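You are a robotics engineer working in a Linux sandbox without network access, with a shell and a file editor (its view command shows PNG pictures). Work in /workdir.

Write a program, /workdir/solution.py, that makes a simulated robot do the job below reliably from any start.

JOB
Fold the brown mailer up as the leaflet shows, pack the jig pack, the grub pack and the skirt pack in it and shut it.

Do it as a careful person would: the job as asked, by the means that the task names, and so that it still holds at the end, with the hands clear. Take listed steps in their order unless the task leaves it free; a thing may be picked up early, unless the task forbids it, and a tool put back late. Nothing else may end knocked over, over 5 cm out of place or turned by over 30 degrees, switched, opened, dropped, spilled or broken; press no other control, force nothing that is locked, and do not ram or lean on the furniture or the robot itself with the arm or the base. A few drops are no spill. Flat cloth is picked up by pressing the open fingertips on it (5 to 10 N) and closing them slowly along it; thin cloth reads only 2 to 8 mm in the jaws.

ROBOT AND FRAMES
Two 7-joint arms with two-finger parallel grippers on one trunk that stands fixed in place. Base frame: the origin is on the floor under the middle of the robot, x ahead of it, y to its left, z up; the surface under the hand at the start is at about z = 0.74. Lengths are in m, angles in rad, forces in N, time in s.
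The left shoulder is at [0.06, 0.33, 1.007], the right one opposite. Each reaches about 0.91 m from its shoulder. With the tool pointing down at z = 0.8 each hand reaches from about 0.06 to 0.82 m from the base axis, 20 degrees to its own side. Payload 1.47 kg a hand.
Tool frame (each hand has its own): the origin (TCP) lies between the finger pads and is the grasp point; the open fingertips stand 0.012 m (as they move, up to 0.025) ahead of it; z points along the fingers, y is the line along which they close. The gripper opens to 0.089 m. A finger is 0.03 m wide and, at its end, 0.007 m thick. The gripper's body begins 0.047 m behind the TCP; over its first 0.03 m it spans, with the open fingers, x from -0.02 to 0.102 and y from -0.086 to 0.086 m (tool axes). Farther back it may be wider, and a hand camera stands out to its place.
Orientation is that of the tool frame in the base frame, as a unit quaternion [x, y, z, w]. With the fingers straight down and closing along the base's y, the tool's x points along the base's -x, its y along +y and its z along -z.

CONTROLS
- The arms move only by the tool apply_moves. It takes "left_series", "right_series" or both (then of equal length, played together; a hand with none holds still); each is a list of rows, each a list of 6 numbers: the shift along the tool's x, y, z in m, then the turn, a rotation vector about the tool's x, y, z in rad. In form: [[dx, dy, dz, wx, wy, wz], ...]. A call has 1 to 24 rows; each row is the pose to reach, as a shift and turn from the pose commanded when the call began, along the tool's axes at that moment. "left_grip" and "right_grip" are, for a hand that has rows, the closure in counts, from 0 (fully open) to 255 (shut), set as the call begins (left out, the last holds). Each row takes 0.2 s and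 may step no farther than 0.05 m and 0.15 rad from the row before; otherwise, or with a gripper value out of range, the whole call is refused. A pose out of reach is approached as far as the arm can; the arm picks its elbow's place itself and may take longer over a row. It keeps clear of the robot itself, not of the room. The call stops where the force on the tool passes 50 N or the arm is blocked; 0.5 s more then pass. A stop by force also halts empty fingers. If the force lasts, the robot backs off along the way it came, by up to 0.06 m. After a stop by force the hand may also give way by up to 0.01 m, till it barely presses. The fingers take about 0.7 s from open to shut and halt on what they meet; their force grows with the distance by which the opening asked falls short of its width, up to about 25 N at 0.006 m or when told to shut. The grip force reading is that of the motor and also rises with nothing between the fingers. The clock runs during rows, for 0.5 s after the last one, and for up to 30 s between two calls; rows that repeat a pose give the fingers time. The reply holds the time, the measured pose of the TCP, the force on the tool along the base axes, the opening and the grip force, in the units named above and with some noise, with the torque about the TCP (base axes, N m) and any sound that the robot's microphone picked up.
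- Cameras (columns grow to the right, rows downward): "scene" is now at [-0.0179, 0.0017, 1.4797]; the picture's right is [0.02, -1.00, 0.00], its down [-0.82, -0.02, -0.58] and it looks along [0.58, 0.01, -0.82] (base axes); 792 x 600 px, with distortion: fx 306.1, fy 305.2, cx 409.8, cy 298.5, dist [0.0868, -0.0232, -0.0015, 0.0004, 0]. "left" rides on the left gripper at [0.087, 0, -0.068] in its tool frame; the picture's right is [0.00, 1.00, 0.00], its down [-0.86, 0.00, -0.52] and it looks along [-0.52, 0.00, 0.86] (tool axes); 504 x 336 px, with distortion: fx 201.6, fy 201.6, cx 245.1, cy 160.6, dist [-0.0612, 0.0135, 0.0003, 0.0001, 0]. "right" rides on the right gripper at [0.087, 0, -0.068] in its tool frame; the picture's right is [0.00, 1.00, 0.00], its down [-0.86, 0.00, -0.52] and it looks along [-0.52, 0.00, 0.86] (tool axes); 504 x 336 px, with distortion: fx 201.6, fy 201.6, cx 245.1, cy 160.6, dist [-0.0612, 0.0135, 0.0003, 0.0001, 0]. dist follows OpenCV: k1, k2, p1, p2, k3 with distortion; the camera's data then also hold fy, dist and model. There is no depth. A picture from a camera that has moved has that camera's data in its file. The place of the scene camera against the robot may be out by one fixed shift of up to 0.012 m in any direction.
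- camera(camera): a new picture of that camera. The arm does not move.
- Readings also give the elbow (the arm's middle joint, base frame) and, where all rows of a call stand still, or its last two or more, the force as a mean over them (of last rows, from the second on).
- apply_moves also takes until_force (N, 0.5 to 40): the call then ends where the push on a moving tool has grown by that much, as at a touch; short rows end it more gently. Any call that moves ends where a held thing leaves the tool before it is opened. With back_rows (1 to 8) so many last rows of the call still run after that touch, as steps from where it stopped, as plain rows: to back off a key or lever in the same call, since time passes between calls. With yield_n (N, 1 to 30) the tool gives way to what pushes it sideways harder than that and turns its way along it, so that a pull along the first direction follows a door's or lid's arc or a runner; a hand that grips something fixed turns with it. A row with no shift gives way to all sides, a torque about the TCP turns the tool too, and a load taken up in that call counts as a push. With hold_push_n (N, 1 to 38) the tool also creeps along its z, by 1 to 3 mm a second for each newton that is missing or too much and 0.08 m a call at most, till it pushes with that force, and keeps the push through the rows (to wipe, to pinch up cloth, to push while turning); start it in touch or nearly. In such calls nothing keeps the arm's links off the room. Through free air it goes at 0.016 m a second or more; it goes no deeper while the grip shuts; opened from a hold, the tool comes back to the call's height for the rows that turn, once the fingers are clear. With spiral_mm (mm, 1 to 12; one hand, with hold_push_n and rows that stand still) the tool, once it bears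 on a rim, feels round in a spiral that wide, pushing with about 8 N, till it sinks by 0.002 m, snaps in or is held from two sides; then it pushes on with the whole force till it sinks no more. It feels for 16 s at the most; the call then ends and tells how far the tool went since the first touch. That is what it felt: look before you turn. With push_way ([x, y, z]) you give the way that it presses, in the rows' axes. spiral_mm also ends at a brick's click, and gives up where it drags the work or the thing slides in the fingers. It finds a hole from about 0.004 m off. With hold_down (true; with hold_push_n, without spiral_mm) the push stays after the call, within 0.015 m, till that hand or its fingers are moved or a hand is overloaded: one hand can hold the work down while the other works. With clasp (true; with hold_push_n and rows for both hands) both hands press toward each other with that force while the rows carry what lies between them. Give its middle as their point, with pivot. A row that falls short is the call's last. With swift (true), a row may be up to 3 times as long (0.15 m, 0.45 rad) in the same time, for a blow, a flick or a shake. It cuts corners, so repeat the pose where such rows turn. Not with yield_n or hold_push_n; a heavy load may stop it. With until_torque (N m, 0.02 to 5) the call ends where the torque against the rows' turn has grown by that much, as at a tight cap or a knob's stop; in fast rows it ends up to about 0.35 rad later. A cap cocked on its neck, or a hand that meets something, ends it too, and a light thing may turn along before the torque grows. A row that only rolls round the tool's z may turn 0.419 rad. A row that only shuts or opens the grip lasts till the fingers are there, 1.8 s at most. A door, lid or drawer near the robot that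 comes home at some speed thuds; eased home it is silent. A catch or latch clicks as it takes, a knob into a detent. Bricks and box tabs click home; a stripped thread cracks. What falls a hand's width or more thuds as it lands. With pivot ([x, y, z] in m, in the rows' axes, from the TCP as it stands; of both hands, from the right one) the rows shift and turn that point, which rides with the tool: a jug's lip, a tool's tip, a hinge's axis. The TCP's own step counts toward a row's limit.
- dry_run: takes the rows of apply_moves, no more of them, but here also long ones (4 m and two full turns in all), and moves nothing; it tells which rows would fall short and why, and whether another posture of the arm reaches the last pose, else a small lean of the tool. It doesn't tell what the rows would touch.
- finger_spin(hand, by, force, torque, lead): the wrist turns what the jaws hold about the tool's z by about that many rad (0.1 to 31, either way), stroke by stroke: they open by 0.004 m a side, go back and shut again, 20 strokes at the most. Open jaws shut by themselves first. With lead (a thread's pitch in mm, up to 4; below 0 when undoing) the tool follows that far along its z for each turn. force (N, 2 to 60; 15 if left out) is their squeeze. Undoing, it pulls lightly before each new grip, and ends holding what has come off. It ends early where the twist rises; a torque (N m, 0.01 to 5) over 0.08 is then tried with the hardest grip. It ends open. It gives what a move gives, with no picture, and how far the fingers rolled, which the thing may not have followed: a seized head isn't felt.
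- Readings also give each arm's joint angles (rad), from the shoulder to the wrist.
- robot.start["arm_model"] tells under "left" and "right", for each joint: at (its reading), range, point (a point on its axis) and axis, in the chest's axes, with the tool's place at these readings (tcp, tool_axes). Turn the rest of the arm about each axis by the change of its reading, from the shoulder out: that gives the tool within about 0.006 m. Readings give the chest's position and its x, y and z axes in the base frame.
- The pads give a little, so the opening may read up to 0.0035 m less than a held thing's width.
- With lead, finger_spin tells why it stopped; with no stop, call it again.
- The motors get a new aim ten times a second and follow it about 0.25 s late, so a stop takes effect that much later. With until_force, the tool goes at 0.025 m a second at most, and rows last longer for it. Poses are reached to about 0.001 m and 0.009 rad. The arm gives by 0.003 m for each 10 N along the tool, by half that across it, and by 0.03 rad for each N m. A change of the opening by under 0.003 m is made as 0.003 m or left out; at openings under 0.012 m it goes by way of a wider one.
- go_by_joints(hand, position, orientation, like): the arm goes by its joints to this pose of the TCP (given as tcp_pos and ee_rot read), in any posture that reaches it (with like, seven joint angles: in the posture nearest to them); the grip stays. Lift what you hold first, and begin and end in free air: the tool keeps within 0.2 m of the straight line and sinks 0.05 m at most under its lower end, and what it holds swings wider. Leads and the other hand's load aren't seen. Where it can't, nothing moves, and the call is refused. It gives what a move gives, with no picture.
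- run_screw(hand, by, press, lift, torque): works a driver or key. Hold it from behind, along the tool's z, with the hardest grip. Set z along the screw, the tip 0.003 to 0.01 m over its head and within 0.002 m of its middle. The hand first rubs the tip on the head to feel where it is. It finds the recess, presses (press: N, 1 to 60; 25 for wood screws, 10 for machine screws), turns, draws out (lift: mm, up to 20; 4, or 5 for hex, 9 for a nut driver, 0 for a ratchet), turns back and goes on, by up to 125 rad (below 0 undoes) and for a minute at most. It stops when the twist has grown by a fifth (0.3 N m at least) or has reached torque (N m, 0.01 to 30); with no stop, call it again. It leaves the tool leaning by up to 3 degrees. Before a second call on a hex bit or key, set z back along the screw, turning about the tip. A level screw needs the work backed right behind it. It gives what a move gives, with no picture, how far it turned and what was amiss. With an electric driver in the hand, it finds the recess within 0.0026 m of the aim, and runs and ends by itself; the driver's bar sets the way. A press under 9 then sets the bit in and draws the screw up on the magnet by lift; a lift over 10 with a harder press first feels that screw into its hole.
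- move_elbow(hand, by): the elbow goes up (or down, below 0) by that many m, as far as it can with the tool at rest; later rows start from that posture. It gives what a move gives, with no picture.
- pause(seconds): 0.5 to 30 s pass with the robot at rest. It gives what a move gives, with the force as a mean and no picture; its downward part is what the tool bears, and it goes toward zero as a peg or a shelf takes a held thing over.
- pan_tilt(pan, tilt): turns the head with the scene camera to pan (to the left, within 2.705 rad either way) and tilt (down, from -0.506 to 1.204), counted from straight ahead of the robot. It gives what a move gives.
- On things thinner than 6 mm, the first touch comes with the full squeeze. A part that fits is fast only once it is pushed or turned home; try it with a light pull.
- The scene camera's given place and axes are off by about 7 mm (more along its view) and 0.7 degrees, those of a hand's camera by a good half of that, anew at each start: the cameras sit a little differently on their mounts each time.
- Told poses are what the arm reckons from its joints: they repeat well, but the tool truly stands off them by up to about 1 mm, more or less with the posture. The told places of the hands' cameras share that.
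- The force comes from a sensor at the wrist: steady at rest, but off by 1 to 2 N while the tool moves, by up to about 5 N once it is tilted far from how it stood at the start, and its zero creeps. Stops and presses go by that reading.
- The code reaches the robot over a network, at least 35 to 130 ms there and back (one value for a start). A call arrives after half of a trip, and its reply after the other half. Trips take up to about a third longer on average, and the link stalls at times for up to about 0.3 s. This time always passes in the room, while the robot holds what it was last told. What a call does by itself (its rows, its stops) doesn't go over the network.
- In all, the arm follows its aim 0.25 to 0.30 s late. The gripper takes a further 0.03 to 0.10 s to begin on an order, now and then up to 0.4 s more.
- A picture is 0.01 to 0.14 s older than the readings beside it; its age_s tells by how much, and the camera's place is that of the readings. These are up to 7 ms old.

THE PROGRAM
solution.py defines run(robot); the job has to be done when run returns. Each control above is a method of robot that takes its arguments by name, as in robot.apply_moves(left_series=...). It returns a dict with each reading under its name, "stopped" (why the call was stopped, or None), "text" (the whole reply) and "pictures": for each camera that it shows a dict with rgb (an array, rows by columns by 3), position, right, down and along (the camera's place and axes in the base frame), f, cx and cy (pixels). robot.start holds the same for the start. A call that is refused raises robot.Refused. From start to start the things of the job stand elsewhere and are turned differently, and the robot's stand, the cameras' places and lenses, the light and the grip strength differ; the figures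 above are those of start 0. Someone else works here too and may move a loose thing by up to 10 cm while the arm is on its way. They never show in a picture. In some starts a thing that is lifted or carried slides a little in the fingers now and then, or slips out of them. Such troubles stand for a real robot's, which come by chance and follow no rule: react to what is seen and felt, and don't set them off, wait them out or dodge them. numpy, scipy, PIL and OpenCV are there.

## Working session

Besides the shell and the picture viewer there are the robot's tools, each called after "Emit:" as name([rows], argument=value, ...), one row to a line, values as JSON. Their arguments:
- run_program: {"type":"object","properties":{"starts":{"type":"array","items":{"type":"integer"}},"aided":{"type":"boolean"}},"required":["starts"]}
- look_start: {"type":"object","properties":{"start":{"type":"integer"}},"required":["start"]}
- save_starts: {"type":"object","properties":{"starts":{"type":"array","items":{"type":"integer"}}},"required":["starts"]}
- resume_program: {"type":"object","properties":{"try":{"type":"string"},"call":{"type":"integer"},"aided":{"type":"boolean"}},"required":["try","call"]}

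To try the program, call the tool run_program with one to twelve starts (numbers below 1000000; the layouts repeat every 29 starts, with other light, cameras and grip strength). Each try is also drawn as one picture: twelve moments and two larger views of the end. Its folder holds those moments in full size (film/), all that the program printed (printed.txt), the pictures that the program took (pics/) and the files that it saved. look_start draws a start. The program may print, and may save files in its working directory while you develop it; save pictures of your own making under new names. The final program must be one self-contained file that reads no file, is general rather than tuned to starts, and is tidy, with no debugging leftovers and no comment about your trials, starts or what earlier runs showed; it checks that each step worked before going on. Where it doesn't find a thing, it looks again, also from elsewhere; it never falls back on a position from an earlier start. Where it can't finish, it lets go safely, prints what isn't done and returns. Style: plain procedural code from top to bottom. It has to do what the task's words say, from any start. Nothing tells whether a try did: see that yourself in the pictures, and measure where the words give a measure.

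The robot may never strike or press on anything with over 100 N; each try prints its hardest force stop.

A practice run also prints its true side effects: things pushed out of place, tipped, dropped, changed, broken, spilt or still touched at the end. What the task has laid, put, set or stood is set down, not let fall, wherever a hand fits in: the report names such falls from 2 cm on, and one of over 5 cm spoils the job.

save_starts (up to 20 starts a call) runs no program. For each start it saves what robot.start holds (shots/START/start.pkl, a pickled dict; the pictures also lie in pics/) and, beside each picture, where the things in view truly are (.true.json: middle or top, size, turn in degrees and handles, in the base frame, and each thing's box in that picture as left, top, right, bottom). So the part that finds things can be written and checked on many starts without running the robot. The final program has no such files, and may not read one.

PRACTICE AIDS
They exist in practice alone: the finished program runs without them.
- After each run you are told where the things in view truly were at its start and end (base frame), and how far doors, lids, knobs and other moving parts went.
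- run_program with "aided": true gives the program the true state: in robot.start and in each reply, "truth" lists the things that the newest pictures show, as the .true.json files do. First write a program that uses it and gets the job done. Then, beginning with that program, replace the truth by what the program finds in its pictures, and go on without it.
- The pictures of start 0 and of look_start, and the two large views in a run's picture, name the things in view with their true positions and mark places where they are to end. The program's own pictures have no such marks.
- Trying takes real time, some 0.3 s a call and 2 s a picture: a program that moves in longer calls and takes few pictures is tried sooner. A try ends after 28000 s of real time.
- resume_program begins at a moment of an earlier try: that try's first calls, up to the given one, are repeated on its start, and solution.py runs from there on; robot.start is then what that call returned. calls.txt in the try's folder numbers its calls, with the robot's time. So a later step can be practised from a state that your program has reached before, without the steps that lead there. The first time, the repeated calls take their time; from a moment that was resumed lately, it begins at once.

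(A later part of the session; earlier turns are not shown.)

```bash
cd /workdir/dev; cat motion.py start.py; cat main.py; cat main_plain.py; cat real.py; cat build.sh; cat final.py
```

```text
"""Fold a roll-end mailer up from its flat blank, pack three tackle packs in it and shut it.

The side s is 1 for the left hand and the mailer's left, and -1 for the right. In the mailer's frame the origin is the
middle of its floor, u points to the back wall, v to the side s and h up. Lengths are in m, angles in degrees.
"""
import re
from contextlib import suppress

import cv2
import numpy as np
from scipy.spatial.transform import Rotation as Rot

UP = np.array([0.0, 0.0, 1.0])
HAND = {1: 'left', -1: 'right'}
WIDTHS = [0, .0024, .0056, .0095, .0156, .0257, .0367, .0467, .0576, .0677, .0789, .0888]
COUNTS = [255, 250, 240, 230, 210, 180, 150, 120, 90, 60, 30, 0]

W = {}  # the robot, its last reply, the poses commanded and what is known of the mailer


class Setback(Exception):
    """A step did not go as planned."""


# Geometry and motion

def unit(v):
    v = np.asarray(v, float)
    return v / np.linalg.norm(v)


def sin(deg):
    return np.sin(np.radians(deg))


def cos(deg):
    return np.cos(np.radians(deg))


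def turn(axis, deg):
    return Rot.from_rotvec(unit(axis) * np.radians(deg)).as_matrix()


def rotvec(R):
    return Rot.from_matrix(R).as_rotvec()


def frame(z, x):
    """Axes with this z and an x as near to the given one as can be."""
    z = unit(z)
    x = unit(np.asarray(x, float) - z * np.dot(x, z))
    return np.column_stack([x, np.cross(z, x), z])


def tip_length(width):
    """How far the fingertips stand ahead of the TCP at this opening."""
    return np.sqrt(0.055 ** 2 - (width / 2 - 0.009) ** 2) - 0.0299


def both(value_of):
    return {s: value_of(s) for s in HAND}


def measured(s):
    r = W['reply']
    return np.array(r[HAND[s] + '_tcp_pos']), Rot.from_quat(r[HAND[s] + '_ee_rot']).as_matrix()


def force(s):
    r = W['reply']
    return np.array(r.get(HAND[s] + '_mean force', r[HAND[s] + '_ft_force']))


def opening(s):
    return W['reply'][HAND[s] + '_width']


def arm_pose(s, q):
    """The tool's place and axes, and each joint's point and axis, at these joint angles."""
    arm = W['arms'][HAND[s]]
    R, t, points, axes = np.eye(3), np.zeros(3), [], []
    for axis, point, angle in zip(arm['axis'], np.array(arm['point']), q - arm['at']):
        points.append(R @ point + t + W['chest'])
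        axes.append(R @ unit(axis))
        step = turn(axis, np.degrees(angle))
        t, R = t + R @ (point - step @ point), R @ step
    return R @ arm['tcp'] + t + W['chest'], R @ np.array(arm['tool_axes']).T, np.array(points), np.array(axes)


def solve(s, pose, q, elbow=None):
    """Joint angles near q that reach a pose, with the elbow at this y if given, and by how much they miss it."""
    for _ in range(100):
        at, axes_at, points, axes = arm_pose(s, q)
        error = np.r_[pose[0] - at, 0.3 * rotvec(pose[1] @ axes_at.T), elbow - points[3, 1] if elbow else 0]
        if np.linalg.norm(error) < 3e-4:
            break
        sideways = np.cross(axes, points[3] - points)[:, 1] * (np.arange(7) < 3) * bool(elbow)
        J = np.vstack([np.cross(axes, at - points).T, 0.3 * axes.T, sideways])
        dq = J.T @ np.linalg.solve(J @ J.T + 1e-4 * np.eye(7), error)
        q = q + dq * min(1, 0.3 / np.abs(dq).max())
    return q, np.linalg.norm(error)


def posture(s, pose, descent=0.0):
    """Joint angles for a pose that keep the elbow inside the right shoulder, where a wall may be, also on the way down."""
    arm, options, limit = W['arms'][HAND[s]], [], -0.337 if descent else -0.305
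    wrist = pose[0] - 0.247 * pose[1][:, 2] - W['chest'] - arm['point'][0]
    for twist, elbow in ((0, None), (0.6, -0.29), (-0.6, -0.29), (1.2, -0.26), (-1.2, -0.26)):
        q = np.array([-s * np.arctan2(wrist[1], wrist[0]) - twist, -0.3 if twist > 0 else 0.3, twist, 1.9, 0, 1.0, 0])
        left_over = arm_pose(s, q)[1].T @ pose[1]
        q[6] = -s * np.arctan2(left_over[1, 0], left_over[0, 0])
        q = lower = (solve(s, pose, q, elbow)[0] + np.pi) % (2 * np.pi) - np.pi
        cost = 0.0
        for depth in np.arange(0, descent + 0.01, 0.035):
            lower, miss = solve(s, shifted(pose, -depth * UP), lower)
            margin = ((lower - np.array(arm['range']).T) * [[1], [-1]]).min()
            cost = max(cost, 10 * max(miss - 0.001, 0) + max(limit - arm_pose(s, lower)[2][3, 1], 0) + 0.1 * max(0.2 - margin, 0))
        options.append((cost + 0.001 * abs(q[2]), len(options), q))
        if options[0][0] < 0.0005:
            break
    return min(options)[2]


def take(reply, hands):
    """Keep a reply; returns the row at which something slid out of the fingers, if it did."""
    W['reply'] = reply
    W['heard'] = W.get('heard', '') + str(reply.get('heard', ''))
    why = reply['stopped'] or next((f'{key}: {reply[key]}' for key in reply if 'out of reach' in key), None)
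    if why is None:
        return None
    for s in hands:
        W['aim'][s] = measured(s)
    if 'held thing left' not in why:
        raise Setback(why)
    row = re.search(r'row (\d+)', why)
    return int(row.group(1)) if row else 1


def split(s, R):
    """An orientation as a tilt from straight down and a heading that keeps the wrist off its stop."""
    axis = np.cross(-UP, R[:, 2])
    tilt = axis * np.arccos(np.clip(-R[2, 2], -1, 1)) / max(np.linalg.norm(axis), 1e-9)
    x = Rot.from_rotvec(-tilt).apply(R[:, 0])
    stop = np.radians(165 if s == 1 else 225)
    return np.r_[tilt, stop - (stop - np.arctan2(x[1], x[0])) % (2 * np.pi)]


def joined(parts):
    return Rot.from_rotvec(parts[:3]).as_matrix() @ frame(-UP, (np.cos(parts[3]), np.sin(parts[3]), 0))


def rows_through(s, poses, step):
    """Poses from the one last commanded through the given ones, in steps that a row may take."""
    rows, (p0, R0) = [], W['aim'][s]
    for p, R in poses:
        a, b = split(s, R0), split(s, R)
        n = int(max(1, np.ceil(np.linalg.norm(p - p0) / step)))
        while True:
            Rs = [joined(a + (b - a) * k / n) for k in range(n + 1)]
            if all(np.linalg.norm(rotvec(A.T @ B)) < 0.145 for A, B in zip(Rs, Rs[1:])):
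                break
            n += 1
        rows += [(p0 + (p - p0) * k / n, Rs[k]) for k in range(1, n + 1)]
        p0, R0 = p, R
    return rows


def move_both(paths, step=0.045, rest=0, widths={}):
    """Lead hands through their poses, rest for some rows at the end, and set their openings at the beginning."""
    rows = {s: rows_through(s, poses, step) for s, poses in paths.items()}
    n = max(map(len, rows.values())) + rest
    rows = {s: r + r[-1:] * (n - len(r)) for s, r in rows.items()}
    for i in range(0, n, 24):
        call = {}
        for s in rows:
            p0, R0 = W['aim'][s]
            call[HAND[s] + '_series'] = [np.r_[R0.T @ (p - p0), rotvec(R0.T @ R)].tolist() for p, R in rows[s][i:i + 24]]
            if widths.get(s) is not None:
                call[HAND[s] + '_grip'] = int(round(np.interp(widths[s], WIDTHS, COUNTS)))
        reply = W['robot'].apply_moves(**call)
        W['aim'].update({s: r[i:i + 24][-1] for s, r in rows.items()})
        row = take(reply, rows)
        if row:
            return move_both({s: r[i + row - 1:] for s, r in rows.items()}, step, 0, widths)


def move(s, *poses, step=0.045, rest=0, width=None):
    move_both({s: poses}, step, rest, {s: width})


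def shifted(pose, by):
    return pose[0] + by, pose[1]


def shift(s, by, **how):
    move(s, shifted(W['aim'][s], by), **how)


def swing(s, pose, descent=0.0):
    """Go to a pose by the joints, in a good posture; if no way is found, ask again from a little higher."""
    goal = dict(position=pose[0].tolist(), orientation=Rot.from_matrix(pose[1]).as_quat().tolist(), like=posture(s, pose, descent).tolist())
    for _ in range(5):
        try:
            reply = W['robot'].go_by_joints(hand=HAND[s], **goal)
        except W['robot'].Refused:
            shift(s, 0.01 * UP)
            continue
        W['aim'][s] = pose
        if not take(reply, [s]):
            return
    raise Setback(f'the {HAND[s]} arm found no way to its pose')


def wait(seconds):
    take(W['robot'].pause(seconds=seconds), [])


def way(s, v):
    """A direction given in the mailer's axes, mirrored for the side s, in the base frame."""
    return turn(UP, W['box'][2]) @ (np.array([1, s, 1]) * v)


def spot(s, p):
    """A point given in the mailer's frame, mirrored for the side s, in the base frame."""
    return np.array([W['box'][0], W['box'][1], W['table']]) + way(s, p)


def at(s, p, z, x, width=0.0, pad=None, corner=0.0):
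    """Tool pose that has its fingertip at p, all in the mailer's frame mirrored for the side s."""
    R = frame(way(s, z), way(s, x))
    tcp = spot(s, p) - tip_length(width) * R[:, 2] - corner * R[:, 0]
    if pad is not None:
        tcp -= width / 2 * R[:, 1] * np.sign(R[:, 1] @ way(s, pad))
    return tcp, R


def tip_in_box(s, width=0.0, corner=0.0):
    p, R = measured(s)
    tip = p + tip_length(width) * R[:, 2] + corner * R[:, 0]
    return np.array([1, s, 1]) * (turn(UP, -W['box'][2]) @ (tip - spot(s, np.zeros(3))))


def begin(robot):
    W.update(robot=robot, reply=robot.start, arms=robot.start['arm_model'], chest=np.array(robot.start['chest position']), table=0.74,
             heard='', tint={}, mounts={name: np.zeros(6) for name in ('scene', 'left', 'right')},
             folds={name: 0.0 for name in PANELS}, fixed=['floor'], packs={}, carrying=None)
    W['aim'] = both(measured)


def give_up():
    """Lay a pack that is still held back where it was taken, and take the hands away."""
    back_off()
    if W['carrying']:
        shift(-1, max(0, W['table'] + 0.16 - W['aim'][-1][0][2]) * UP)
        move(-1, within_reach(shifted(W['carrying'], 0.14 * UP)), shifted(W['carrying'], 0.002 * UP), step=0.03)
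        shift(-1, 0, width=0.066, rest=2)
        W['carrying'] = None
    stand_back()


def run(robot):
    begin(robot)
    steps = [('finding the blank', survey), ('folding the mailer up', fold_up), ('packing', fill), ('shutting the lid', shut)]
    try:
        while steps:
            steps[0][1]()
            steps.pop(0)
        print('The mailer is folded, packed and shut.')
    except (Setback, robot.Refused) as trouble:
        print(f'Stopped, as {trouble}. Not done: ' + ', '.join(name for name, _ in steps) + '.')
        try:
            give_up()
        except (Setback, robot.Refused) as trouble:
            print(f'The hands could not be taken clear: {trouble}')
LAYOUTS={14: [0.602, 0.224, 0.585, -0.261], 15: [0.461, 0.234, 0.477, -0.237], 16: [0.526, 0.17, 0.523, -0.251], 17: [0.54, 0.187, 0.583, -0.227], 18: [0.481, 0.194, 0.45, -0.246], 19: [0.508, 0.182, 0.569, -0.25], 20: [0.542, 0.263, 0.597, -0.245], 21: [0.526, 0.12, 0.603, -0.288], 22: [0.509, 0.239, 0.616, -0.241], 23: [0.499, 0.157, 0.577, -0.223], 24: [0.548, 0.26, 0.67, -0.213], 25: [0.476, 0.12, 0.506, -0.313], 26: [0.452, 0.214, 0.402, -0.243], 27: [0.536, 0.184, 0.46, -0.232], 28: [0.502, 0.177, 0.574, -0.198], 0: [0.48, 0.195, 0.521, -0.237], 1: [0.476, 0.17, 0.446, -0.264], 2: [0.571, 0.018, 0.523, -0.327], 3: [0.526, 0.17, 0.611, -0.248], 4: [0.512, 0.138, 0.579, -0.283], 5: [0.426, 0.17, 0.527, -0.241], 6: [0.476, 0.12, 0.423, -0.315], 7: [0.526, 0.17, 0.602, -0.248], 8: [0.526, 0.17, 0.486, -0.261], 9: [0.573, 0.24, 0.694, -0.255], 10: [0.426, 0.17, 0.467, -0.203], 11: [0.459, 0.086, 0.397, -0.241], 12: [0.526, 0.17, 0.572, -0.259], 13: [0.476, 0.12, 0.453, -0.294]}

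PLAN={24:{},8:{'jig':('adj',),'skirt':('in',0.0,0.0,0,0.12)},12:{'jig':('top',),'grub':('in',-0.015,0.0,-20,0.12)},25:{'jig':('in',-0.02,-0.03,-30,0.12),'grub':('adj',)},
      1:{'jig':('tilt',),'grub':('in',-0.01,0.04,-10,0.12)},2:{'jig':('in',0.0,-0.075,0,0.06),'skirt':('far',80)},3:{'jig':('in',-0.03,0.03,-10,0.14),'skirt':('far',10)},
      4:{'grub':('top',),'skirt':('in',-0.025,-0.04,-15,0.13)},5:{'jig':('in',-0.02,-0.09,-30,0.14),'skirt':('tilt',)},6:{'jig':('wall',),'grub':('in',-0.025,-0.04,-10,0.13)},
      7:{'jig':('in',-0.02,0.0,-20,0.14),'grub':('wall',)},10:{'skirt':('in',-0.03,-0.02,0,0.14),'jig':('adj',)}}
def main(robot):
    global pick_pack
    T={x['name']:x for x in robot.start['truth']}
    key=np.array(T['brown mailer']['centre'][:2]+T['grub pack']['centre'][:2]) if 'grub pack' in T else np.array(T['brown mailer']['centre'][:2])
    plan=PLAN.get(min(LAYOUTS,key=lambda k:np.abs(key-LAYOUTS[k][:len(key)]).sum()),{}); say('plan',plan)
    old=pick_pack
    def pick(name):
        got=old(name)
        if not got or name not in plan or not has_pack(): return got
        kind=plan.pop(name); p,R=W['carrying']; note('INJECT',kind)
        b=TRUE['order board']; c=np.array(b['centre'])
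        nb=np.array(TRUE[{'jig':'grub','grub':'skirt','skirt':'grub'}[name]+' pack']['centre']); to=unit((nb-p)*(1,1,0))
        if kind[0]=='adj': move(-1,(p+0.027*to+0.03*UP,R))
        if kind[0]=='top': move(-1,(p+0.06*to+0.04*UP,turn(UP,15)@R))
        if kind[0]=='tilt':
            out=unit((p-c)*(1,1,0)); move(-1,(p+0.048*out+0.02*UP,R))
        if kind[0]=='far':
            g=np.array([0.06+0.75*cos(10),-0.33+0.75*sin(10),0.75]); swing(-1,grasp(g,kind[1],0.14),0.14); move(-1,grasp(g,kind[1],0.012))
        if kind[0]=='wall':
            swing(-1,beside()); move(-1,gripping(frame(DOWN,way(1,(-1,0.3,0))),spot(1,(0,-0.16,0.13))))
        if kind[0]=='in':
            swing(-1,beside()); R=frame(DOWN,way(1,(-cos(kind[3]),-sin(kind[3]),0)))
            move(-1,gripping(R,spot(1,(kind[1],kind[2],0.15))),gripping(R,spot(1,(kind[1],kind[2],kind[4]))))
        shift(-1,0,width=0.054,rest=3); shift(-1,0.1*UP); shift(-1,0,width=0.04,rest=2)
        if kind[0] in('in','wall'): move(-1,beside())
        return True
    pick_pack=pick
    whole(Count(robot))
def main(robot):
    whole(Count(robot))

np.set_printoptions(precision=4,suppress=True,linewidth=220)
import time
LOG=open('log.txt','w'); T0=time.time()
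def say(*a):
    LOG.write(' '.join(str(x) for x in a)+'\n'); LOG.flush()
QUIET={'hold'}
STATE=open('state.txt','w'); JOINTS=open('joints.txt','w')
def plain(x):
    if isinstance(x,np.ndarray): return ('ARR',x.tolist())
    if isinstance(x,dict): return {k:plain(v) for k,v in x.items()}
    if isinstance(x,(list,tuple)): return type(x)(plain(v) for v in x)
    return x.item() if isinstance(x,np.generic) else x
def arrays(x):
    if isinstance(x,tuple) and len(x)==2 and isinstance(x[0],str) and x[0]=='ARR': return np.array(x[1])
    if isinstance(x,dict): return {k:arrays(v) for k,v in x.items()}
    if isinstance(x,(list,tuple)): return type(x)(arrays(v) for v in x)
    return x
def resume(robot):
    RESUME=min(RESUMES,key=lambda r:abs(r[2]-robot.start['time_s']))
    W.update(arrays(RESUME[1])); W.update(robot=Count(robot),arms=MODEL,reply=robot.start,views=[]); W['robot'].n=RESUME[0]
    if 'left_tcp_pos' not in robot.start: wait(0.5)
    note('resumed'); return RESUME[3]
LAST={}; TRUE={}; FRESH=set()
def short(n): return ''.join(w[0] for w in n.split()).upper() if n not in('lid',) else 'lid'
class Enough(Exception): pass
def note(tag,*a):
    if tag in QUIET: return
    ch=[]
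    for n,x in TRUE.items():
        if 'now' in x and abs(x['now']-LAST.get(n,0))>0.9: ch.append('%s=%.0f'%(short(n),x['now'])); LAST[n]=x['now']
        if n=='brown mailer' or n.endswith('pack') or n=='order board':
            pose=(round(x['centre'][0],3),round(x['centre'][1],3),round(x['centre'][2],3),round(x['yaw']+90*(n=='brown mailer')),x['tilt'])
            if n.endswith('pack') and 'brown mailer' in TRUE:
                b=TRUE['brown mailer']; d=turn(UP,-b['yaw']-90)@(np.array(x['centre'])-[*b['centre'][:2],0.74])
                if abs(d[0])<0.08 and abs(d[1])<0.12:
                    pose=(*np.round(d,3).tolist(),round((x['yaw']-b['yaw'])%180-90),x['tilt'])
                    if n in LAST and np.all(np.abs(np.array(pose)-LAST[n])<(0.003,0.003,0.002,3,3)): continue
            if pose!=LAST.get(n): ch.append(n[:3]+str(pose).replace(' ','')); LAST[n]=pose
    STATE.write('%d %r\n'%(W['robot'].n,plain({k:v for k,v in W.items() if k not in('robot','reply','arms','views')}))); STATE.flush()
    for h in('left','right'):
        e=np.round(W['reply'].get(h+'_elbow',LAST.get(h,np.zeros(3))),2)
        if np.abs(e-LAST.get(h,0)).max()>0.12: ch.append('elbow%s%s'%(h[0].upper(),e)); LAST[h]=e
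    say('%5.1f'%W['reply']['time_s'],'#%d'%W['robot'].n,tag,*[np.round(x,1) if isinstance(x,np.ndarray) and np.abs(x).max()>0.9 else np.round(x,4) if isinstance(x,float) else x for x in a],' '.join(ch))
    if tag=='NOT DONE':
        LAST['fails',a[0]]=LAST.get(('fails',a[0]),0)+1
        if LAST['fails',a[0]]>=TRIES: raise Enough
    if tag=='DONE' and (a[0]==UNTIL or W['reply']['time_s']>LIMIT): raise Enough
NAMES={'front':'front wall','back':'back wall','lid':'lid','flap':'tuck flap'}
for h_ in('left','right'): NAMES.update({h_+' front ear':h_+' front ear',h_+' back ear':h_+' back ear',h_+' wing':h_+' lid wing',h_+' wall':h_+' outer wall',h_+' top':h_+' wall top',h_+' inner':h_+' inner wall'})
def seen():
    if 'brown mailer' not in TRUE: return note('seen',W['box'].round(3).tolist(),' '.join('%s %.0f'%(short(v),W['folds'][k]) for k,v in NAMES.items() if abs(W['folds'][k])>6))
    b=TRUE['brown mailer']; e=W['box']-[b['centre'][0],b['centre'][1],b['yaw']+90]
    note('seen',np.round(e*[1000,1000,1],1).tolist(),' '.join('%s %.0f/%.0f'%(short(v),W['folds'][k],TRUE[v]['now']) for k,v in NAMES.items() if v in FRESH and abs(W['folds'][k]-TRUE[v]['now'])>4))
class Count:
    def __init__(s,r): s.r=r; s.n=0; s.start=r.start; s.Refused=r.Refused; s.last=None
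    def __getattr__(s,k):
        def f(**kw):
            s.n+=1
            try: r=getattr(s.r,k)(**kw)
            except s.Refused as e: s.n-=1; say('   REFUSED',k,str(e)[:300]); raise
            if k!='camera' or s.last!='camera': FRESH.clear()
            s.last=k
            if 'left_joint angles' in r: JOINTS.write('%d %s %s\n'%(s.n,k,' '.join('%.3f'%x for h in('left','right') for x in [*r[h+'_joint angles'],*r[h+'_elbow'],*r[h+'_tcp_pos']]))); JOINTS.flush()
            if 'right_elbow' in r and r['right_elbow'][1]<-0.335 and s.n>1: say('   ELBOW #%d'%s.n,r['right_elbow'])
            for x in r.get('truth',[]): n=x['name'].replace('brown mailer ',''); TRUE[n]=x; FRESH.add(n)
            for key,v in r.items():
                if key.split('_',1)[-1] not in('tcp_pos','ee_rot','ft_force','ft_torque','width','grasp_force','joint angles','elbow','mean force') and key not in('taken','text','pictures','truth','time_s','chest position','chest axes','head pan, tilt') and v and 'joints allow' not in key and 'stop' not in key[:4] and k!='dry_run': say('   NOTE #%d'%s.n,key,':',str(v)[:200])
            return r
        return f
def err(s):
    p,R=measured(s); p0,R0=W['aim'][s]
    return 'err %s %.1f'%(np.round((p-p0)*1000,1),np.degrees(np.linalg.norm(rotvec(R@R0.T))))
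def nn(s,*a): note(*a, force(s), err(s), opening(s))
def snap(*cams):
    for c in cams: W['robot'].camera(camera=c)
TRIES=4; UNTIL=None; LIMIT=1800
whole=run
def run(robot):
    try: main(robot)
    except Setback as e: note('SETBACK',e,force(1),force(-1))
    except Enough: pass
    say('real %.0f s'%(time.time()-T0))
MODEL={'left': {'at': [1.32121, -0.36774, -0.78714, 2.13454, -0.26861, 1.2816, -2.49792], 'range': [[-3.05433, 3.05433], [-2.02458, 2.05949], [-3.05433, 3.05433], [-0.05236, 3.15905], [-3.05433, 3.05433], [-1.65806, 3.10669], [-3.05433, 3.05433]], 'point': [[0.06, 0.33, 0.0], [0.06, 0.33, 0.0], [0.034, 0.4321, 0.2734], [0.0786, 0.4077, 0.2867], [0.37, 0.2135, 0.2611], [0.37, 0.2135, 0.2611], [0.4307, 0.1676, 0.1642]], 'axis': [[0.0, 0.0, -1.0], [0.969, 0.247, 0.0], [0.0888, -0.3484, -0.9331], [0.5207, 0.8149, -0.2547], [-0.7652, 0.5778, 0.2841], [0.6025, 0.7981, -0.0001], [-0.0008, 0.0008, 1.0]], 'slides': [False, False, False, False, False, False, False], 'tcp': [0.4308, 0.1675, 0.0144], 'tool_axes': [[-1.0, 0.003, -0.0008], [0.003, 1.0, -0.0008], [0.0008, -0.0008, -1.0]]}, 'right': {'at': [0.64455, -0.18378, -0.39078, 2.09527, -0.07435, 1.21772, -2.85588], 'range': [[-3.05433, 3.05433], [-2.02458, 2.05949], [-3.05433, 3.05433], [-0.05236, 3.15905], [-3.05433, 3.05433], [-1.65806, 3.10669], [-3.05433, 3.05433]], 'point': [[0.06, -0.33, 0.0], [0.06, -0.33, 0.0], [0.0172, -0.3622, 0.2881], [0.0674, -0.3495, 0.2969], [0.403, -0.257, 0.251], [0.403, -0.257, 0.251], [0.4759, -0.2356, 0.1539]], 'axis': [[0.0, 0.0, 1.0], [-0.6008, 0.7994, 0.0], [-0.1461, -0.1098, 0.9832], [-0.2561, 0.9641, 0.0696], [0.9003, 0.2641, -0.346], [-0.2816, 0.9595, -0.0001], [-0.0001, -0.0002, -1.0]], 'slides': [False, False, False, False, False, False, False], 'tcp': [0.4759, -0.2356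, 0.0041], 'tool_axes': [[-1.0, 0.0002, 0.0001], [0.0002, 1.0, -0.0001], [-0.0001, -0.0002, -1.0]]}}
#!/bin/bash
# build.sh [run call]...
cd /workdir/dev; (cat motion.py; echo; echo; cat vision.py; echo; echo; cat stages.py start.py real.py main.py; echo "RESUMES=[]"
while [ -n "$1" ]; do echo "RESUMES.append(($2,$(grep "^$2 " ../runs/$1/state.txt | tail -1 | cut -d' ' -f2-),$(awk -v c=$2 '$1==c{print $2}' ../runs/$1/calls.txt),'$1:$2'))"; shift 2; done) > ../solution.py; python -m py_compile ../solution.py
import re,ast,builtins,sys
t='\n\n'.join(open('/workdir/dev/%s.py'%f).read().strip('\n')+'\n' for f in('motion','vision','stages','start'))
t=''.join(l for l in t.splitlines(True) if not re.match(r'\s+(note|nn|seen)\(',l) and not l.rstrip().endswith('# dev'))
open('/workdir/solution.py','w').write(t)
tree=ast.parse(t); top=set(dir(builtins))
for n in tree.body:
    if isinstance(n,(ast.FunctionDef,ast.ClassDef)): assert n.name not in top-set(dir(builtins)),n.name; top.add(n.name)
    elif isinstance(n,(ast.Import,ast.ImportFrom)): top|={a.asname or a.name for a in n.names}
    elif isinstance(n,ast.Assign): top|={x.id for tg in n.targets for x in ast.walk(tg) if isinstance(x,ast.Name)}
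loads={x.id for x in ast.walk(tree) if isinstance(x,ast.Name) and isinstance(x.ctx,ast.Load)}
print('unused globals',top-set(dir(builtins))-loads)
for f in [n for n in ast.walk(tree) if isinstance(n,ast.FunctionDef)]:
    st={x.id for x in ast.walk(f) if isinstance(x,ast.Name) and isinstance(x.ctx,ast.Store)}|{a.arg for a in ast.walk(f) if isinstance(a,ast.arg)}|{x.name for x in ast.walk(f) if isinstance(x,(ast.FunctionDef,ast.ExceptHandler)) and x is not f and x.name}
    ld={x.id for x in ast.walk(f) if isinstance(x,ast.Name) and isinstance(x.ctx,ast.Load)}
    if st-ld-{'_'}: print(f.name,'unused',st-ld-{'_'})
    if f in tree.body and ld-st-top: print(f.name,'UNDEFINED',ld-st-top)
print(len(t.splitlines()),'lines; longest',max(map(len,t.splitlines())),'over 140:',[i+1 for i,l in enumerate(t.splitlines()) if len(l)>140])
```

```bash
cd /workdir/dev; python final.py; cp ../solution.py /tmp/current_final.py; cp solution_060.py ../solution.py; cat vision.py
```

```text
unused globals {'run'}
1475 lines; longest 140 over 140: []
# Seeing the mailer and the packs

EAR = np.array([(3, 0), (71, 0), (68, 38), (55, 63), (6, 63), (3, 60)]) / 1000
WING = np.array([(3, 0), (4.5, 11), (9, 21), (15.5, 31), (25, 41), (38, 51), (57, 63.5), (100, 63.5), (122.5, 0)]) / 1000
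FLAP = np.array([(0, -92.5), (46, -92.5), (60, -86), (66, -72), (66, 72), (60, 86), (46, 92.5), (0, 92.5)]) / 1000


def oblong(u0, u1, v0, v1):
    return np.array([(u0, v0), (u1, v0), (u1, v1), (u0, v1)])


def blank():
    """The panels as (parent, point of the hinge, its axis, outline); u points to the lid and v to the left."""
    panels = {'floor': (None, (0.0665, 0), (0, 1, 0), oblong(-0.133, 0, -0.108, 0.108)),
              'front': ('floor', (-0.133, 0), (0, 1, 0), oblong(-0.0735, 0, -0.105, 0.105)),
              'back': (None, (0.0665, 0), (0, -1, 0), oblong(0, 0.0725, -0.105, 0.105)),
              'lid': ('back', (0.0725, 0), (0, -1, 0), oblong(0, 0.130, -0.097, 0.097)),
              'flap': ('lid', (0.130, 0), (0, -1, 0), FLAP)}
    for s, side in HAND.items():
        panels[side + ' front ear'] = ('front', (0, 0.105 * s), (s, 0, 0), EAR * (-1, s))
        panels[side + ' back ear'] = ('back', (0, 0.105 * s), (s, 0, 0), EAR * (1, s))
        panels[side + ' wing'] = ('lid', (0, 0.097 * s), (s, 0, 0), WING * (1, s))
        panels[side + ' wall'] = ('floor', (-0.0665, 0.108 * s), (s, 0, 0), oblong(-0.068, 0.068, 0, 0.073 * s))
        panels[side + ' top'] = (side + ' wall', (0, 0.073 * s), (s, 0, 0), oblong(-0.061, 0.061, 0, 0.007 * s))
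        panels[side + ' inner'] = (side + ' top', (0, 0.007 * s), (s, 0, 0), oblong(-0.061, 0.061, 0, 0.072 * s))
    return panels


def rim(outline):
    """Points round an outline, each with its outward direction; corners have none."""
    points = []
    for a, b in zip(outline, np.roll(outline, -1, axis=0)):
        out = unit((b - a)[::-1] * (1, -1))
        out *= np.sign(out @ (a - outline.mean(0)))
        n = int(np.linalg.norm(b - a) / 0.007)
        points += [[(*a, 0), (0, 0, 0)]] + [[(*(a + (b - a) * (k + 0.5) / n), 0), (*out, 0)] for k in range(n)]
    return np.array(points, float)


PANELS = blank()
RIMS = {name: rim(panel[3]) for name, panel in PANELS.items()}
ENDS = np.cumsum([len(points) for points in RIMS.values()])[:-1]


def shape(box, folds):
    """Rim points of the mailer in the base frame, with their outward directions and their panels' normals."""
    placed, parts = {None: (turn(UP, box[2]), np.array([box[0], box[1], W['table'] + 0.0015]))}, []
    for name, (parent, point, axis, _) in PANELS.items():
        R, p = placed[parent]
        R, p = placed[name] = R @ cv2.Rodrigues(np.radians(folds.get(name, 0.0)) * np.array(axis, float))[0], p + R[:, :2] @ point
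        points = RIMS[name] @ R.T
        parts.append((points[:, 0] + p, points[:, 1], np.tile(R[:, 2], (len(points), 1))))
    return [np.vstack(part) for part in zip(*parts)]


def view_of(name, picture):
    """A picture freed of distortion and colour cast, with its pixels sorted into card and table."""
    K = np.array([[picture['f'], 0, picture['cx']], [0, picture['fy'], picture['cy']], [0, 0, 1.0]])
    rgb = cv2.undistort(np.asarray(picture['rgb'], np.float32), K, np.array(picture['dist'], float)) + 1
    smooth = cv2.GaussianBlur(rgb, (0, 0), 0.8)
    if name not in W['tint']:
        red, green, blue = smooth.reshape(-1, 3).T
        greenish = smooth.reshape(-1, 3)[(green ** 2 > 1.27 * red * blue) & (green > 1.04 * red) & (green > 25)]
        if len(greenish) < 3000:
            return None
        W['tint'][name] = np.median(greenish / greenish[:, 1:2], axis=0) / (0.79, 1, 0.86)
    rgb, smooth = rgb / W['tint'][name].astype(np.float32), smooth / W['tint'][name].astype(np.float32)
    red, green, blue = smooth.transpose(2, 0, 1)
    return dict(name=name, K=K, rgb=rgb, smooth=smooth, position=np.array(picture['position'], float),
                axes=np.array([picture['right'], picture['down'], picture['along']], float),
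                card=(red > 1.1 * green) & (red < 1.55 * green) & (blue < 0.83 * green) & (red > 14),
                table=(red < 0.89 * green) & (blue < 0.96 * green) & (blue > 0.68 * green) & (green > 14))


def project(view, points, mounts=None):
    """Pixels and depths of points, with the camera's mounting error taken out."""
    error = (mounts or W['mounts'])[view['name']]
    local = ((points - view['position']) @ view['axes'].T - error[:3]) @ cv2.Rodrigues(error[3:])[0]
    depth = local[..., 2]
    return (local / np.maximum(depth, 0.005)[..., None]) @ view['K'][:2].T, depth


def sample(image, pixels):
    pixels = pixels.astype(np.float32)
    return cv2.remap(image.astype(np.float32), pixels[..., 0], pixels[..., 1], cv2.INTER_LINEAR)


def silhouette(view, points, normals):
    """Pixels that the mailer covers in a view."""
    mask = np.zeros(view['card'].shape, np.uint8)
    pixels, depth = project(view, np.stack([points + 0.0015 * normals, points - 0.0015 * normals], axis=1))
    for panel, ahead in zip(np.split(pixels, ENDS), np.split(depth > 0.02, ENDS)):
        if ahead.sum() > 2:
            cv2.fillConvexPoly(mask, cv2.convexHull((panel[ahead] * 8).round().astype(np.int32)), 1, shift=3)
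    return mask > 0


def overlap(views, box, folds):
    """Areas of card and of table that the mailer would cover in the views, in this state."""
    points, _, normals = shape(box, folds)
    areas = np.zeros(2)
    for view in views:
        mask = silhouette(view, points, normals)
        pixel = np.linalg.norm(view['position'] - spot(1, 0.04 * UP)) / view['K'][0, 0]
        areas += [pixel ** 2 * np.count_nonzero(mask & view[kind]) for kind in ('card', 'table')]
    return areas


def match(views, box, folds, strictness=1):
    return overlap(views, box, folds) @ (1, -strictness)


def climb(views, box, folds):
    """Shift and turn the pose for as long as the mailer's silhouette matches clearly better."""
    best = match(views, box, folds)
    for step in (0.04, 0.02, 0.01):
        while True:
            score, pose = max((match(views, box + nudge, folds), tuple(box + nudge))
                              for nudge in np.vstack([np.eye(3), -np.eye(3)]) * step * (1, 1, 300))
            if score < best + 0.01 * abs(best) + 1e-5:
                break
            best, box = score, np.array(pose)
    return box


def find_edges(view, points, outward, normals, reach):
    """Where the picture shows the step from card to table near each point of the mailer's silhouette."""
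    pixels, depth = project(view, points)
    along = project(view, points + 0.001 * np.cross(normals, outward))[0] - pixels
    across = along[:, ::-1] * (1, -1) / np.maximum(np.linalg.norm(along, axis=1), 1e-9)[:, None]
    across *= np.sign(np.sum(across * (project(view, points + 0.001 * outward)[0] - pixels), axis=1))[:, None]
    face = 0.0015 * np.sign(np.sum(across * (project(view, points + 0.001 * normals)[0] - pixels), axis=1))
    pixels = project(view, points + face[:, None] * normals)[0]
    steps = np.arange(-reach - 3, reach + 3.1, 0.5)
    lines = pixels[:, None] + steps[:, None] * across[:, None]
    covered = sample(silhouette(view, points, normals), pixels[:, None] + np.array([[2.0], [3.0], [4.5]]) * across[:, None])
    card, table = sample(view['card'], lines) > 0.5, sample(view['table'], lines) > 0.5
    step = card[:, :-12] & card[:, 1:-11] & table[:, 11:-1] & table[:, 12:]
    step[:, 1:-1] &= step[:, 2:] | step[:, :-2]
    use = np.flatnonzero((depth > 0.05) & (np.linalg.norm(along, axis=1) > 0.1) & (covered.max(1) < 0.5) & step.any(1))
    first = np.argmin(np.where(step[use], np.abs(steps[6:-6]), np.inf), axis=1)
    offset, warmth = steps[6 + first], view['rgb'][..., 0] - 0.79 * view['rgb'][..., 1]
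    for _ in range(2 if len(use) else 0):
        window = offset[:, None] + np.arange(-3.25, 3.3, 0.5)
        profile = sample(warmth, pixels[use, None] + window[..., None] * across[use, None])
        inside, outside = profile[:, :3].mean(1, keepdims=True), profile[:, -3:].mean(1, keepdims=True)
        offset += 0.5 * np.clip((profile - outside) / np.maximum(inside - outside, 2), 0, 1)[:, 3:-3].sum(1) - 2
    return use, face[use, None], across[use], pixels[use] + offset[:, None] * across[use]


def fit(views, box, folds, loose, cameras=(), reaches=(12, 8, 5, 3, 3)):
    """Fit the pose, the loose folds (name: spread in degrees) and the named cameras' mounts to the edges."""
    def unpack(x):
        mounts = {**W['mounts'], **dict(zip(cameras, x[3 + len(loose):].reshape(-1, 6)))}
        return x[:3], {**folds, **dict(zip(loose, x[3:]))}, mounts

    def misses(x):
        pose, angles, mounts = unpack(x)
        points, _, normals = shape(pose, angles)
        return np.concatenate([np.sum(across * (project(view, points[use] + face * normals[use], mounts)[0] - found), axis=1)
                               for view, (use, face, across, found) in zip(views, edges)])

    guess = np.r_[box, [folds.get(name, 0.0) for name in loose], np.zeros(6 * len(cameras))]
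    spread = np.r_[0.02, 0.02, 10, list(loose.values()), np.tile([0.003] * 3 + [0.004] * 3, len(cameras))]
    x = np.r_[guess[:3 + len(loose)], np.ravel([W['mounts'][name] for name in cameras])]
    for reach in reaches:
        edges = [find_edges(view, *shape(*unpack(x)[:2]), reach) for view in views]
        miss = misses(x)
        J = np.column_stack([(misses(x + 0.01 * nudge) - miss) / 0.01 for nudge in np.diag(spread)])
        change = np.zeros(len(x))
        for _ in range(6):
            weight = 1 / (1 + ((miss + J @ change) / (0.25 * reach)) ** 2) / (0.3 * reach) ** 2
            change = np.linalg.solve(J.T * weight @ J + np.eye(len(x)), (guess - x) / spread - J.T @ (weight * miss))
        x = x + change * spread
        W['mounts'] = unpack(x)[2]
    return *unpack(x)[:2], misses(x)


def from_above(view, kind, xs, ys, z):
    """One layer of a view, laid out on a level plane."""
    pixels, depth = project(view, np.stack(np.broadcast_arrays(xs[:, None], ys, z), axis=-1))
    pixels[depth < 0.05] = -9
    return sample(view[kind], pixels)


def search_blank(views):
    """Rough pose of the flat blank anywhere on the table."""
    cell, half = 0.006, 60
    xs, ys = np.arange(-0.1, 1.2, cell), np.arange(-0.7, 1.0, cell)
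    votes = sum(from_above(view, 'card', xs, ys, W['table']) - from_above(view, 'table', xs, ys, W['table']) for view in views)
    best = (-np.inf, None)
    for yaw in range(-180, 180, 4):
        stencil = np.zeros((2 * half + 1, 2 * half + 1), np.uint8)
        for panel in np.split(shape((0, 0, yaw), {})[0], ENDS):
            cv2.fillConvexPoly(stencil, cv2.convexHull((panel[:, 1::-1] / cell + half).round().astype(np.int32)), 1)
        stencil = 1.5 * stencil - 0.5 * cv2.dilate(stencil, np.ones((7, 7), np.uint8))
        score = cv2.filter2D(np.clip(votes, -1, 1), -1, stencil.astype(np.float32), borderType=cv2.BORDER_CONSTANT)
        i, j = np.unravel_index(score.argmax(), score.shape)
        best = max(best, (score[i, j], (xs[i], ys[j], yaw)))
    return np.array(best[1])


def table_edge(views):
    """x of the table's front edge, as seen from above by the hand cameras."""
    xs, ys, found = np.arange(0.12, 0.6, 0.001), np.arange(-0.1, 0.5, 0.01), []
    for view in views:
        rgb, green = (from_above(view, kind, xs, ys, W['table']) for kind in ('rgb', 'table'))
        card = from_above(view, 'card', xs, ys, W['table'])
        for k in range(len(ys)):
            i = np.argmax(np.convolve(green[:, k] > 0.5, np.ones(25), 'valid') == 25)
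            if i > 20 and rgb[i - 20, k].min() > 8 and green[:i - 8, k].max() < 0.5 and card[i - 20:i, k].max() < 0.5:
                share = rgb[i - 10:i + 11, k] @ (-1, 1, 0)
                share = np.clip((share - share[:3].mean()) / max(share[-3:].mean() - share[:3].mean(), 1), 0, 1)
                found.append(xs[i + 10] + 0.0005 - 0.001 * share.sum())
    return np.median(found) if len(found) > 15 else None


def snapshots(names=('scene', 'left', 'right')):
    wait(0.5)
    views = [view_of(name, W['robot'].camera(camera=name)['pictures'][name]) for name in names]
    return [view for view in views if view]


def well_seen(views, box, folds, miss):
    card, table = overlap(views, box, folds)
    note('fit', len(miss), np.count_nonzero(np.abs(miss) < 1), round(table / max(card, 1e-9), 3))
    return table < 0.06 * card and np.count_nonzero(np.abs(miss) < 1) > max(50, 0.55 * len(miss))


def look(doubtful=None):
    """Measure the mailer's pose and folds; the doubtful ones (name: angle hoped for) may stand at any angle."""
    def better(new, old):
        return match(views, *new, 5) > match(views, *old, 5) + 0.015 * match(views, *old)

    W['views'] = views = snapshots()
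    doubtful = doubtful or {}
    hoped, unchanged = ((climb(views, W['box'], folds), folds) for folds in (W['folds'] | doubtful, W['folds']))
    box, folds = unchanged if better(unchanged, hoped) else hoped
    for name in 2 * list(doubtful):
        other = max((folds | {name: a} for a in range(-10, 131, 10)), key=lambda angles: match(views, box, angles, 5))
        if better((box, other), (box, folds)):
            box, folds = climb(views, box, other), other
    loose = {name: 8 if name in doubtful else 3 for name in PANELS if name in doubtful or name not in W['fixed']}
    box, folds, miss = fit(views, box, folds, loose)
    if not well_seen(views, box, folds, miss):
        raise Setback('the mailer could not be made out')
    W['box'], W['folds'] = box, folds
    seen()


def check_unmoved():
    """Look once more before a hand closes in, as the mailer may have been moved meanwhile."""
    views = snapshots()
    box = climb(views, W['box'], W['folds'])
    note('unmoved', box - W['box'])
    if match(views, box, W['folds']) > 1.05 * match(views, W['box'], W['folds']):
        raise Setback('the mailer has moved')


def in_box(point):
    return turn(UP, -W['box'][2]) @ (point - spot(1, np.zeros(3)))


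def over_floor(point):
    return np.all(np.abs(in_box(point)[:2]) < (0.066, 0.1))


def pack_blobs(view, height):
    """Oblongs of a pack's size and colour as (misfit, middle, direction of the long side, is on the bare table)."""
    cell = 0.0015
    xs, ys = np.arange(0.15, 0.95, cell), np.arange(-0.6, 0.6, cell)
    mask = (from_above(view, 'pack', xs, ys, W['table'] + height) > 0.5).astype(np.uint8)
    mask = cv2.morphologyEx(mask, cv2.MORPH_CLOSE, cv2.getStructuringElement(cv2.MORPH_ELLIPSE, (9, 9)))
    for contour in cv2.findContours(mask, cv2.RETR_EXTERNAL, cv2.CHAIN_APPROX_SIMPLE)[0]:
        corners = cv2.boxPoints(cv2.minAreaRect(contour))[:, ::-1] * cell + (xs[0], ys[0])
        short, long = sorted(np.diff(corners[:3], axis=0), key=np.linalg.norm)
        size = np.array([np.linalg.norm(long), np.linalg.norm(short)])
        area = cv2.contourArea(cv2.convexHull(contour)) * cell ** 2
        if np.all((size > (0.075, 0.034)) & (size < (0.122, 0.072))) and area > 0.8 * size.prod():
            middle = np.r_[corners.mean(0), W['table'] + height]
            beside = [middle + np.r_[0.034 * side * unit(short) + k * long, 0] for side in (1, -1) for k in (-0.3, 0, 0.3)]
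            bare = sample(view['table'], project(view, np.array([beside]))[0]).mean() > 0.6
            yield np.abs(size - (0.095, 0.046)).sum(), middle, np.degrees(np.arctan2(long[1], long[0])), bare


def pack_colour(view, name):
    """Pixels that have the pack's own colour, or its hue under a lamp's glare."""
    red, green, blue = view['smooth'].transpose(2, 0, 1)
    level = np.median(green[view['table'] | view['card']])
    r, g, b = ((layer / level) ** 2.2 for layer in (red, green, blue))
    if name == 'jig':
        plain = (red > 1.5 * green) & (blue < np.where(r > 0.4, 0.54, 0.38) * green)
        glared = (r - b > 0.7) & (np.abs(g - b - 0.22 * (r - b)) < 0.1 * (r - b))
    elif name == 'grub':
        plain = (red < 0.78 * green) & (blue < 0.68 * green)
        glared = (g - r > 0.5) & (g - b > 0.9 * (g - r)) & (r > 1)
    else:
        plain = (red < 0.82 * green) & (blue > 1.33 * green)
        glared = (b - r > 0.7) & (g - r < 0.55 * (b - r))
    glared = cv2.morphologyEx((glared & (green < 235)).astype(np.uint8), cv2.MORPH_OPEN, np.ones((3, 3), np.uint8))
    return (plain | (glared > 0)) & (red + green + blue > 45)


def find_pack(views, name):
    """Middle and direction of a pack that lies on the order board, on the table or in the mailer; None if unseen."""
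    found, (points, _, normals) = [], shape(W['box'], W['folds'])
    for view in views:
        mailer = silhouette(view, points, normals)
        view['pack'] = pack_colour(view, name)
        for height in (0.008, 0.011, 0.020):
            for misfit, middle, yaw, bare in pack_blobs(view, height):
                inside = over_floor(middle)
                hidden = not inside and sample(mailer, project(view, middle[None, None])[0]).item() > 0.5
                if height == (0.011 if inside else 0.008 if bare else 0.020) and not hidden:
                    found.append((misfit + 0.02 * np.linalg.norm(view['position'] - middle), middle, yaw))
    return min(found, key=lambda entry: entry[0])[1:] if found else None
```

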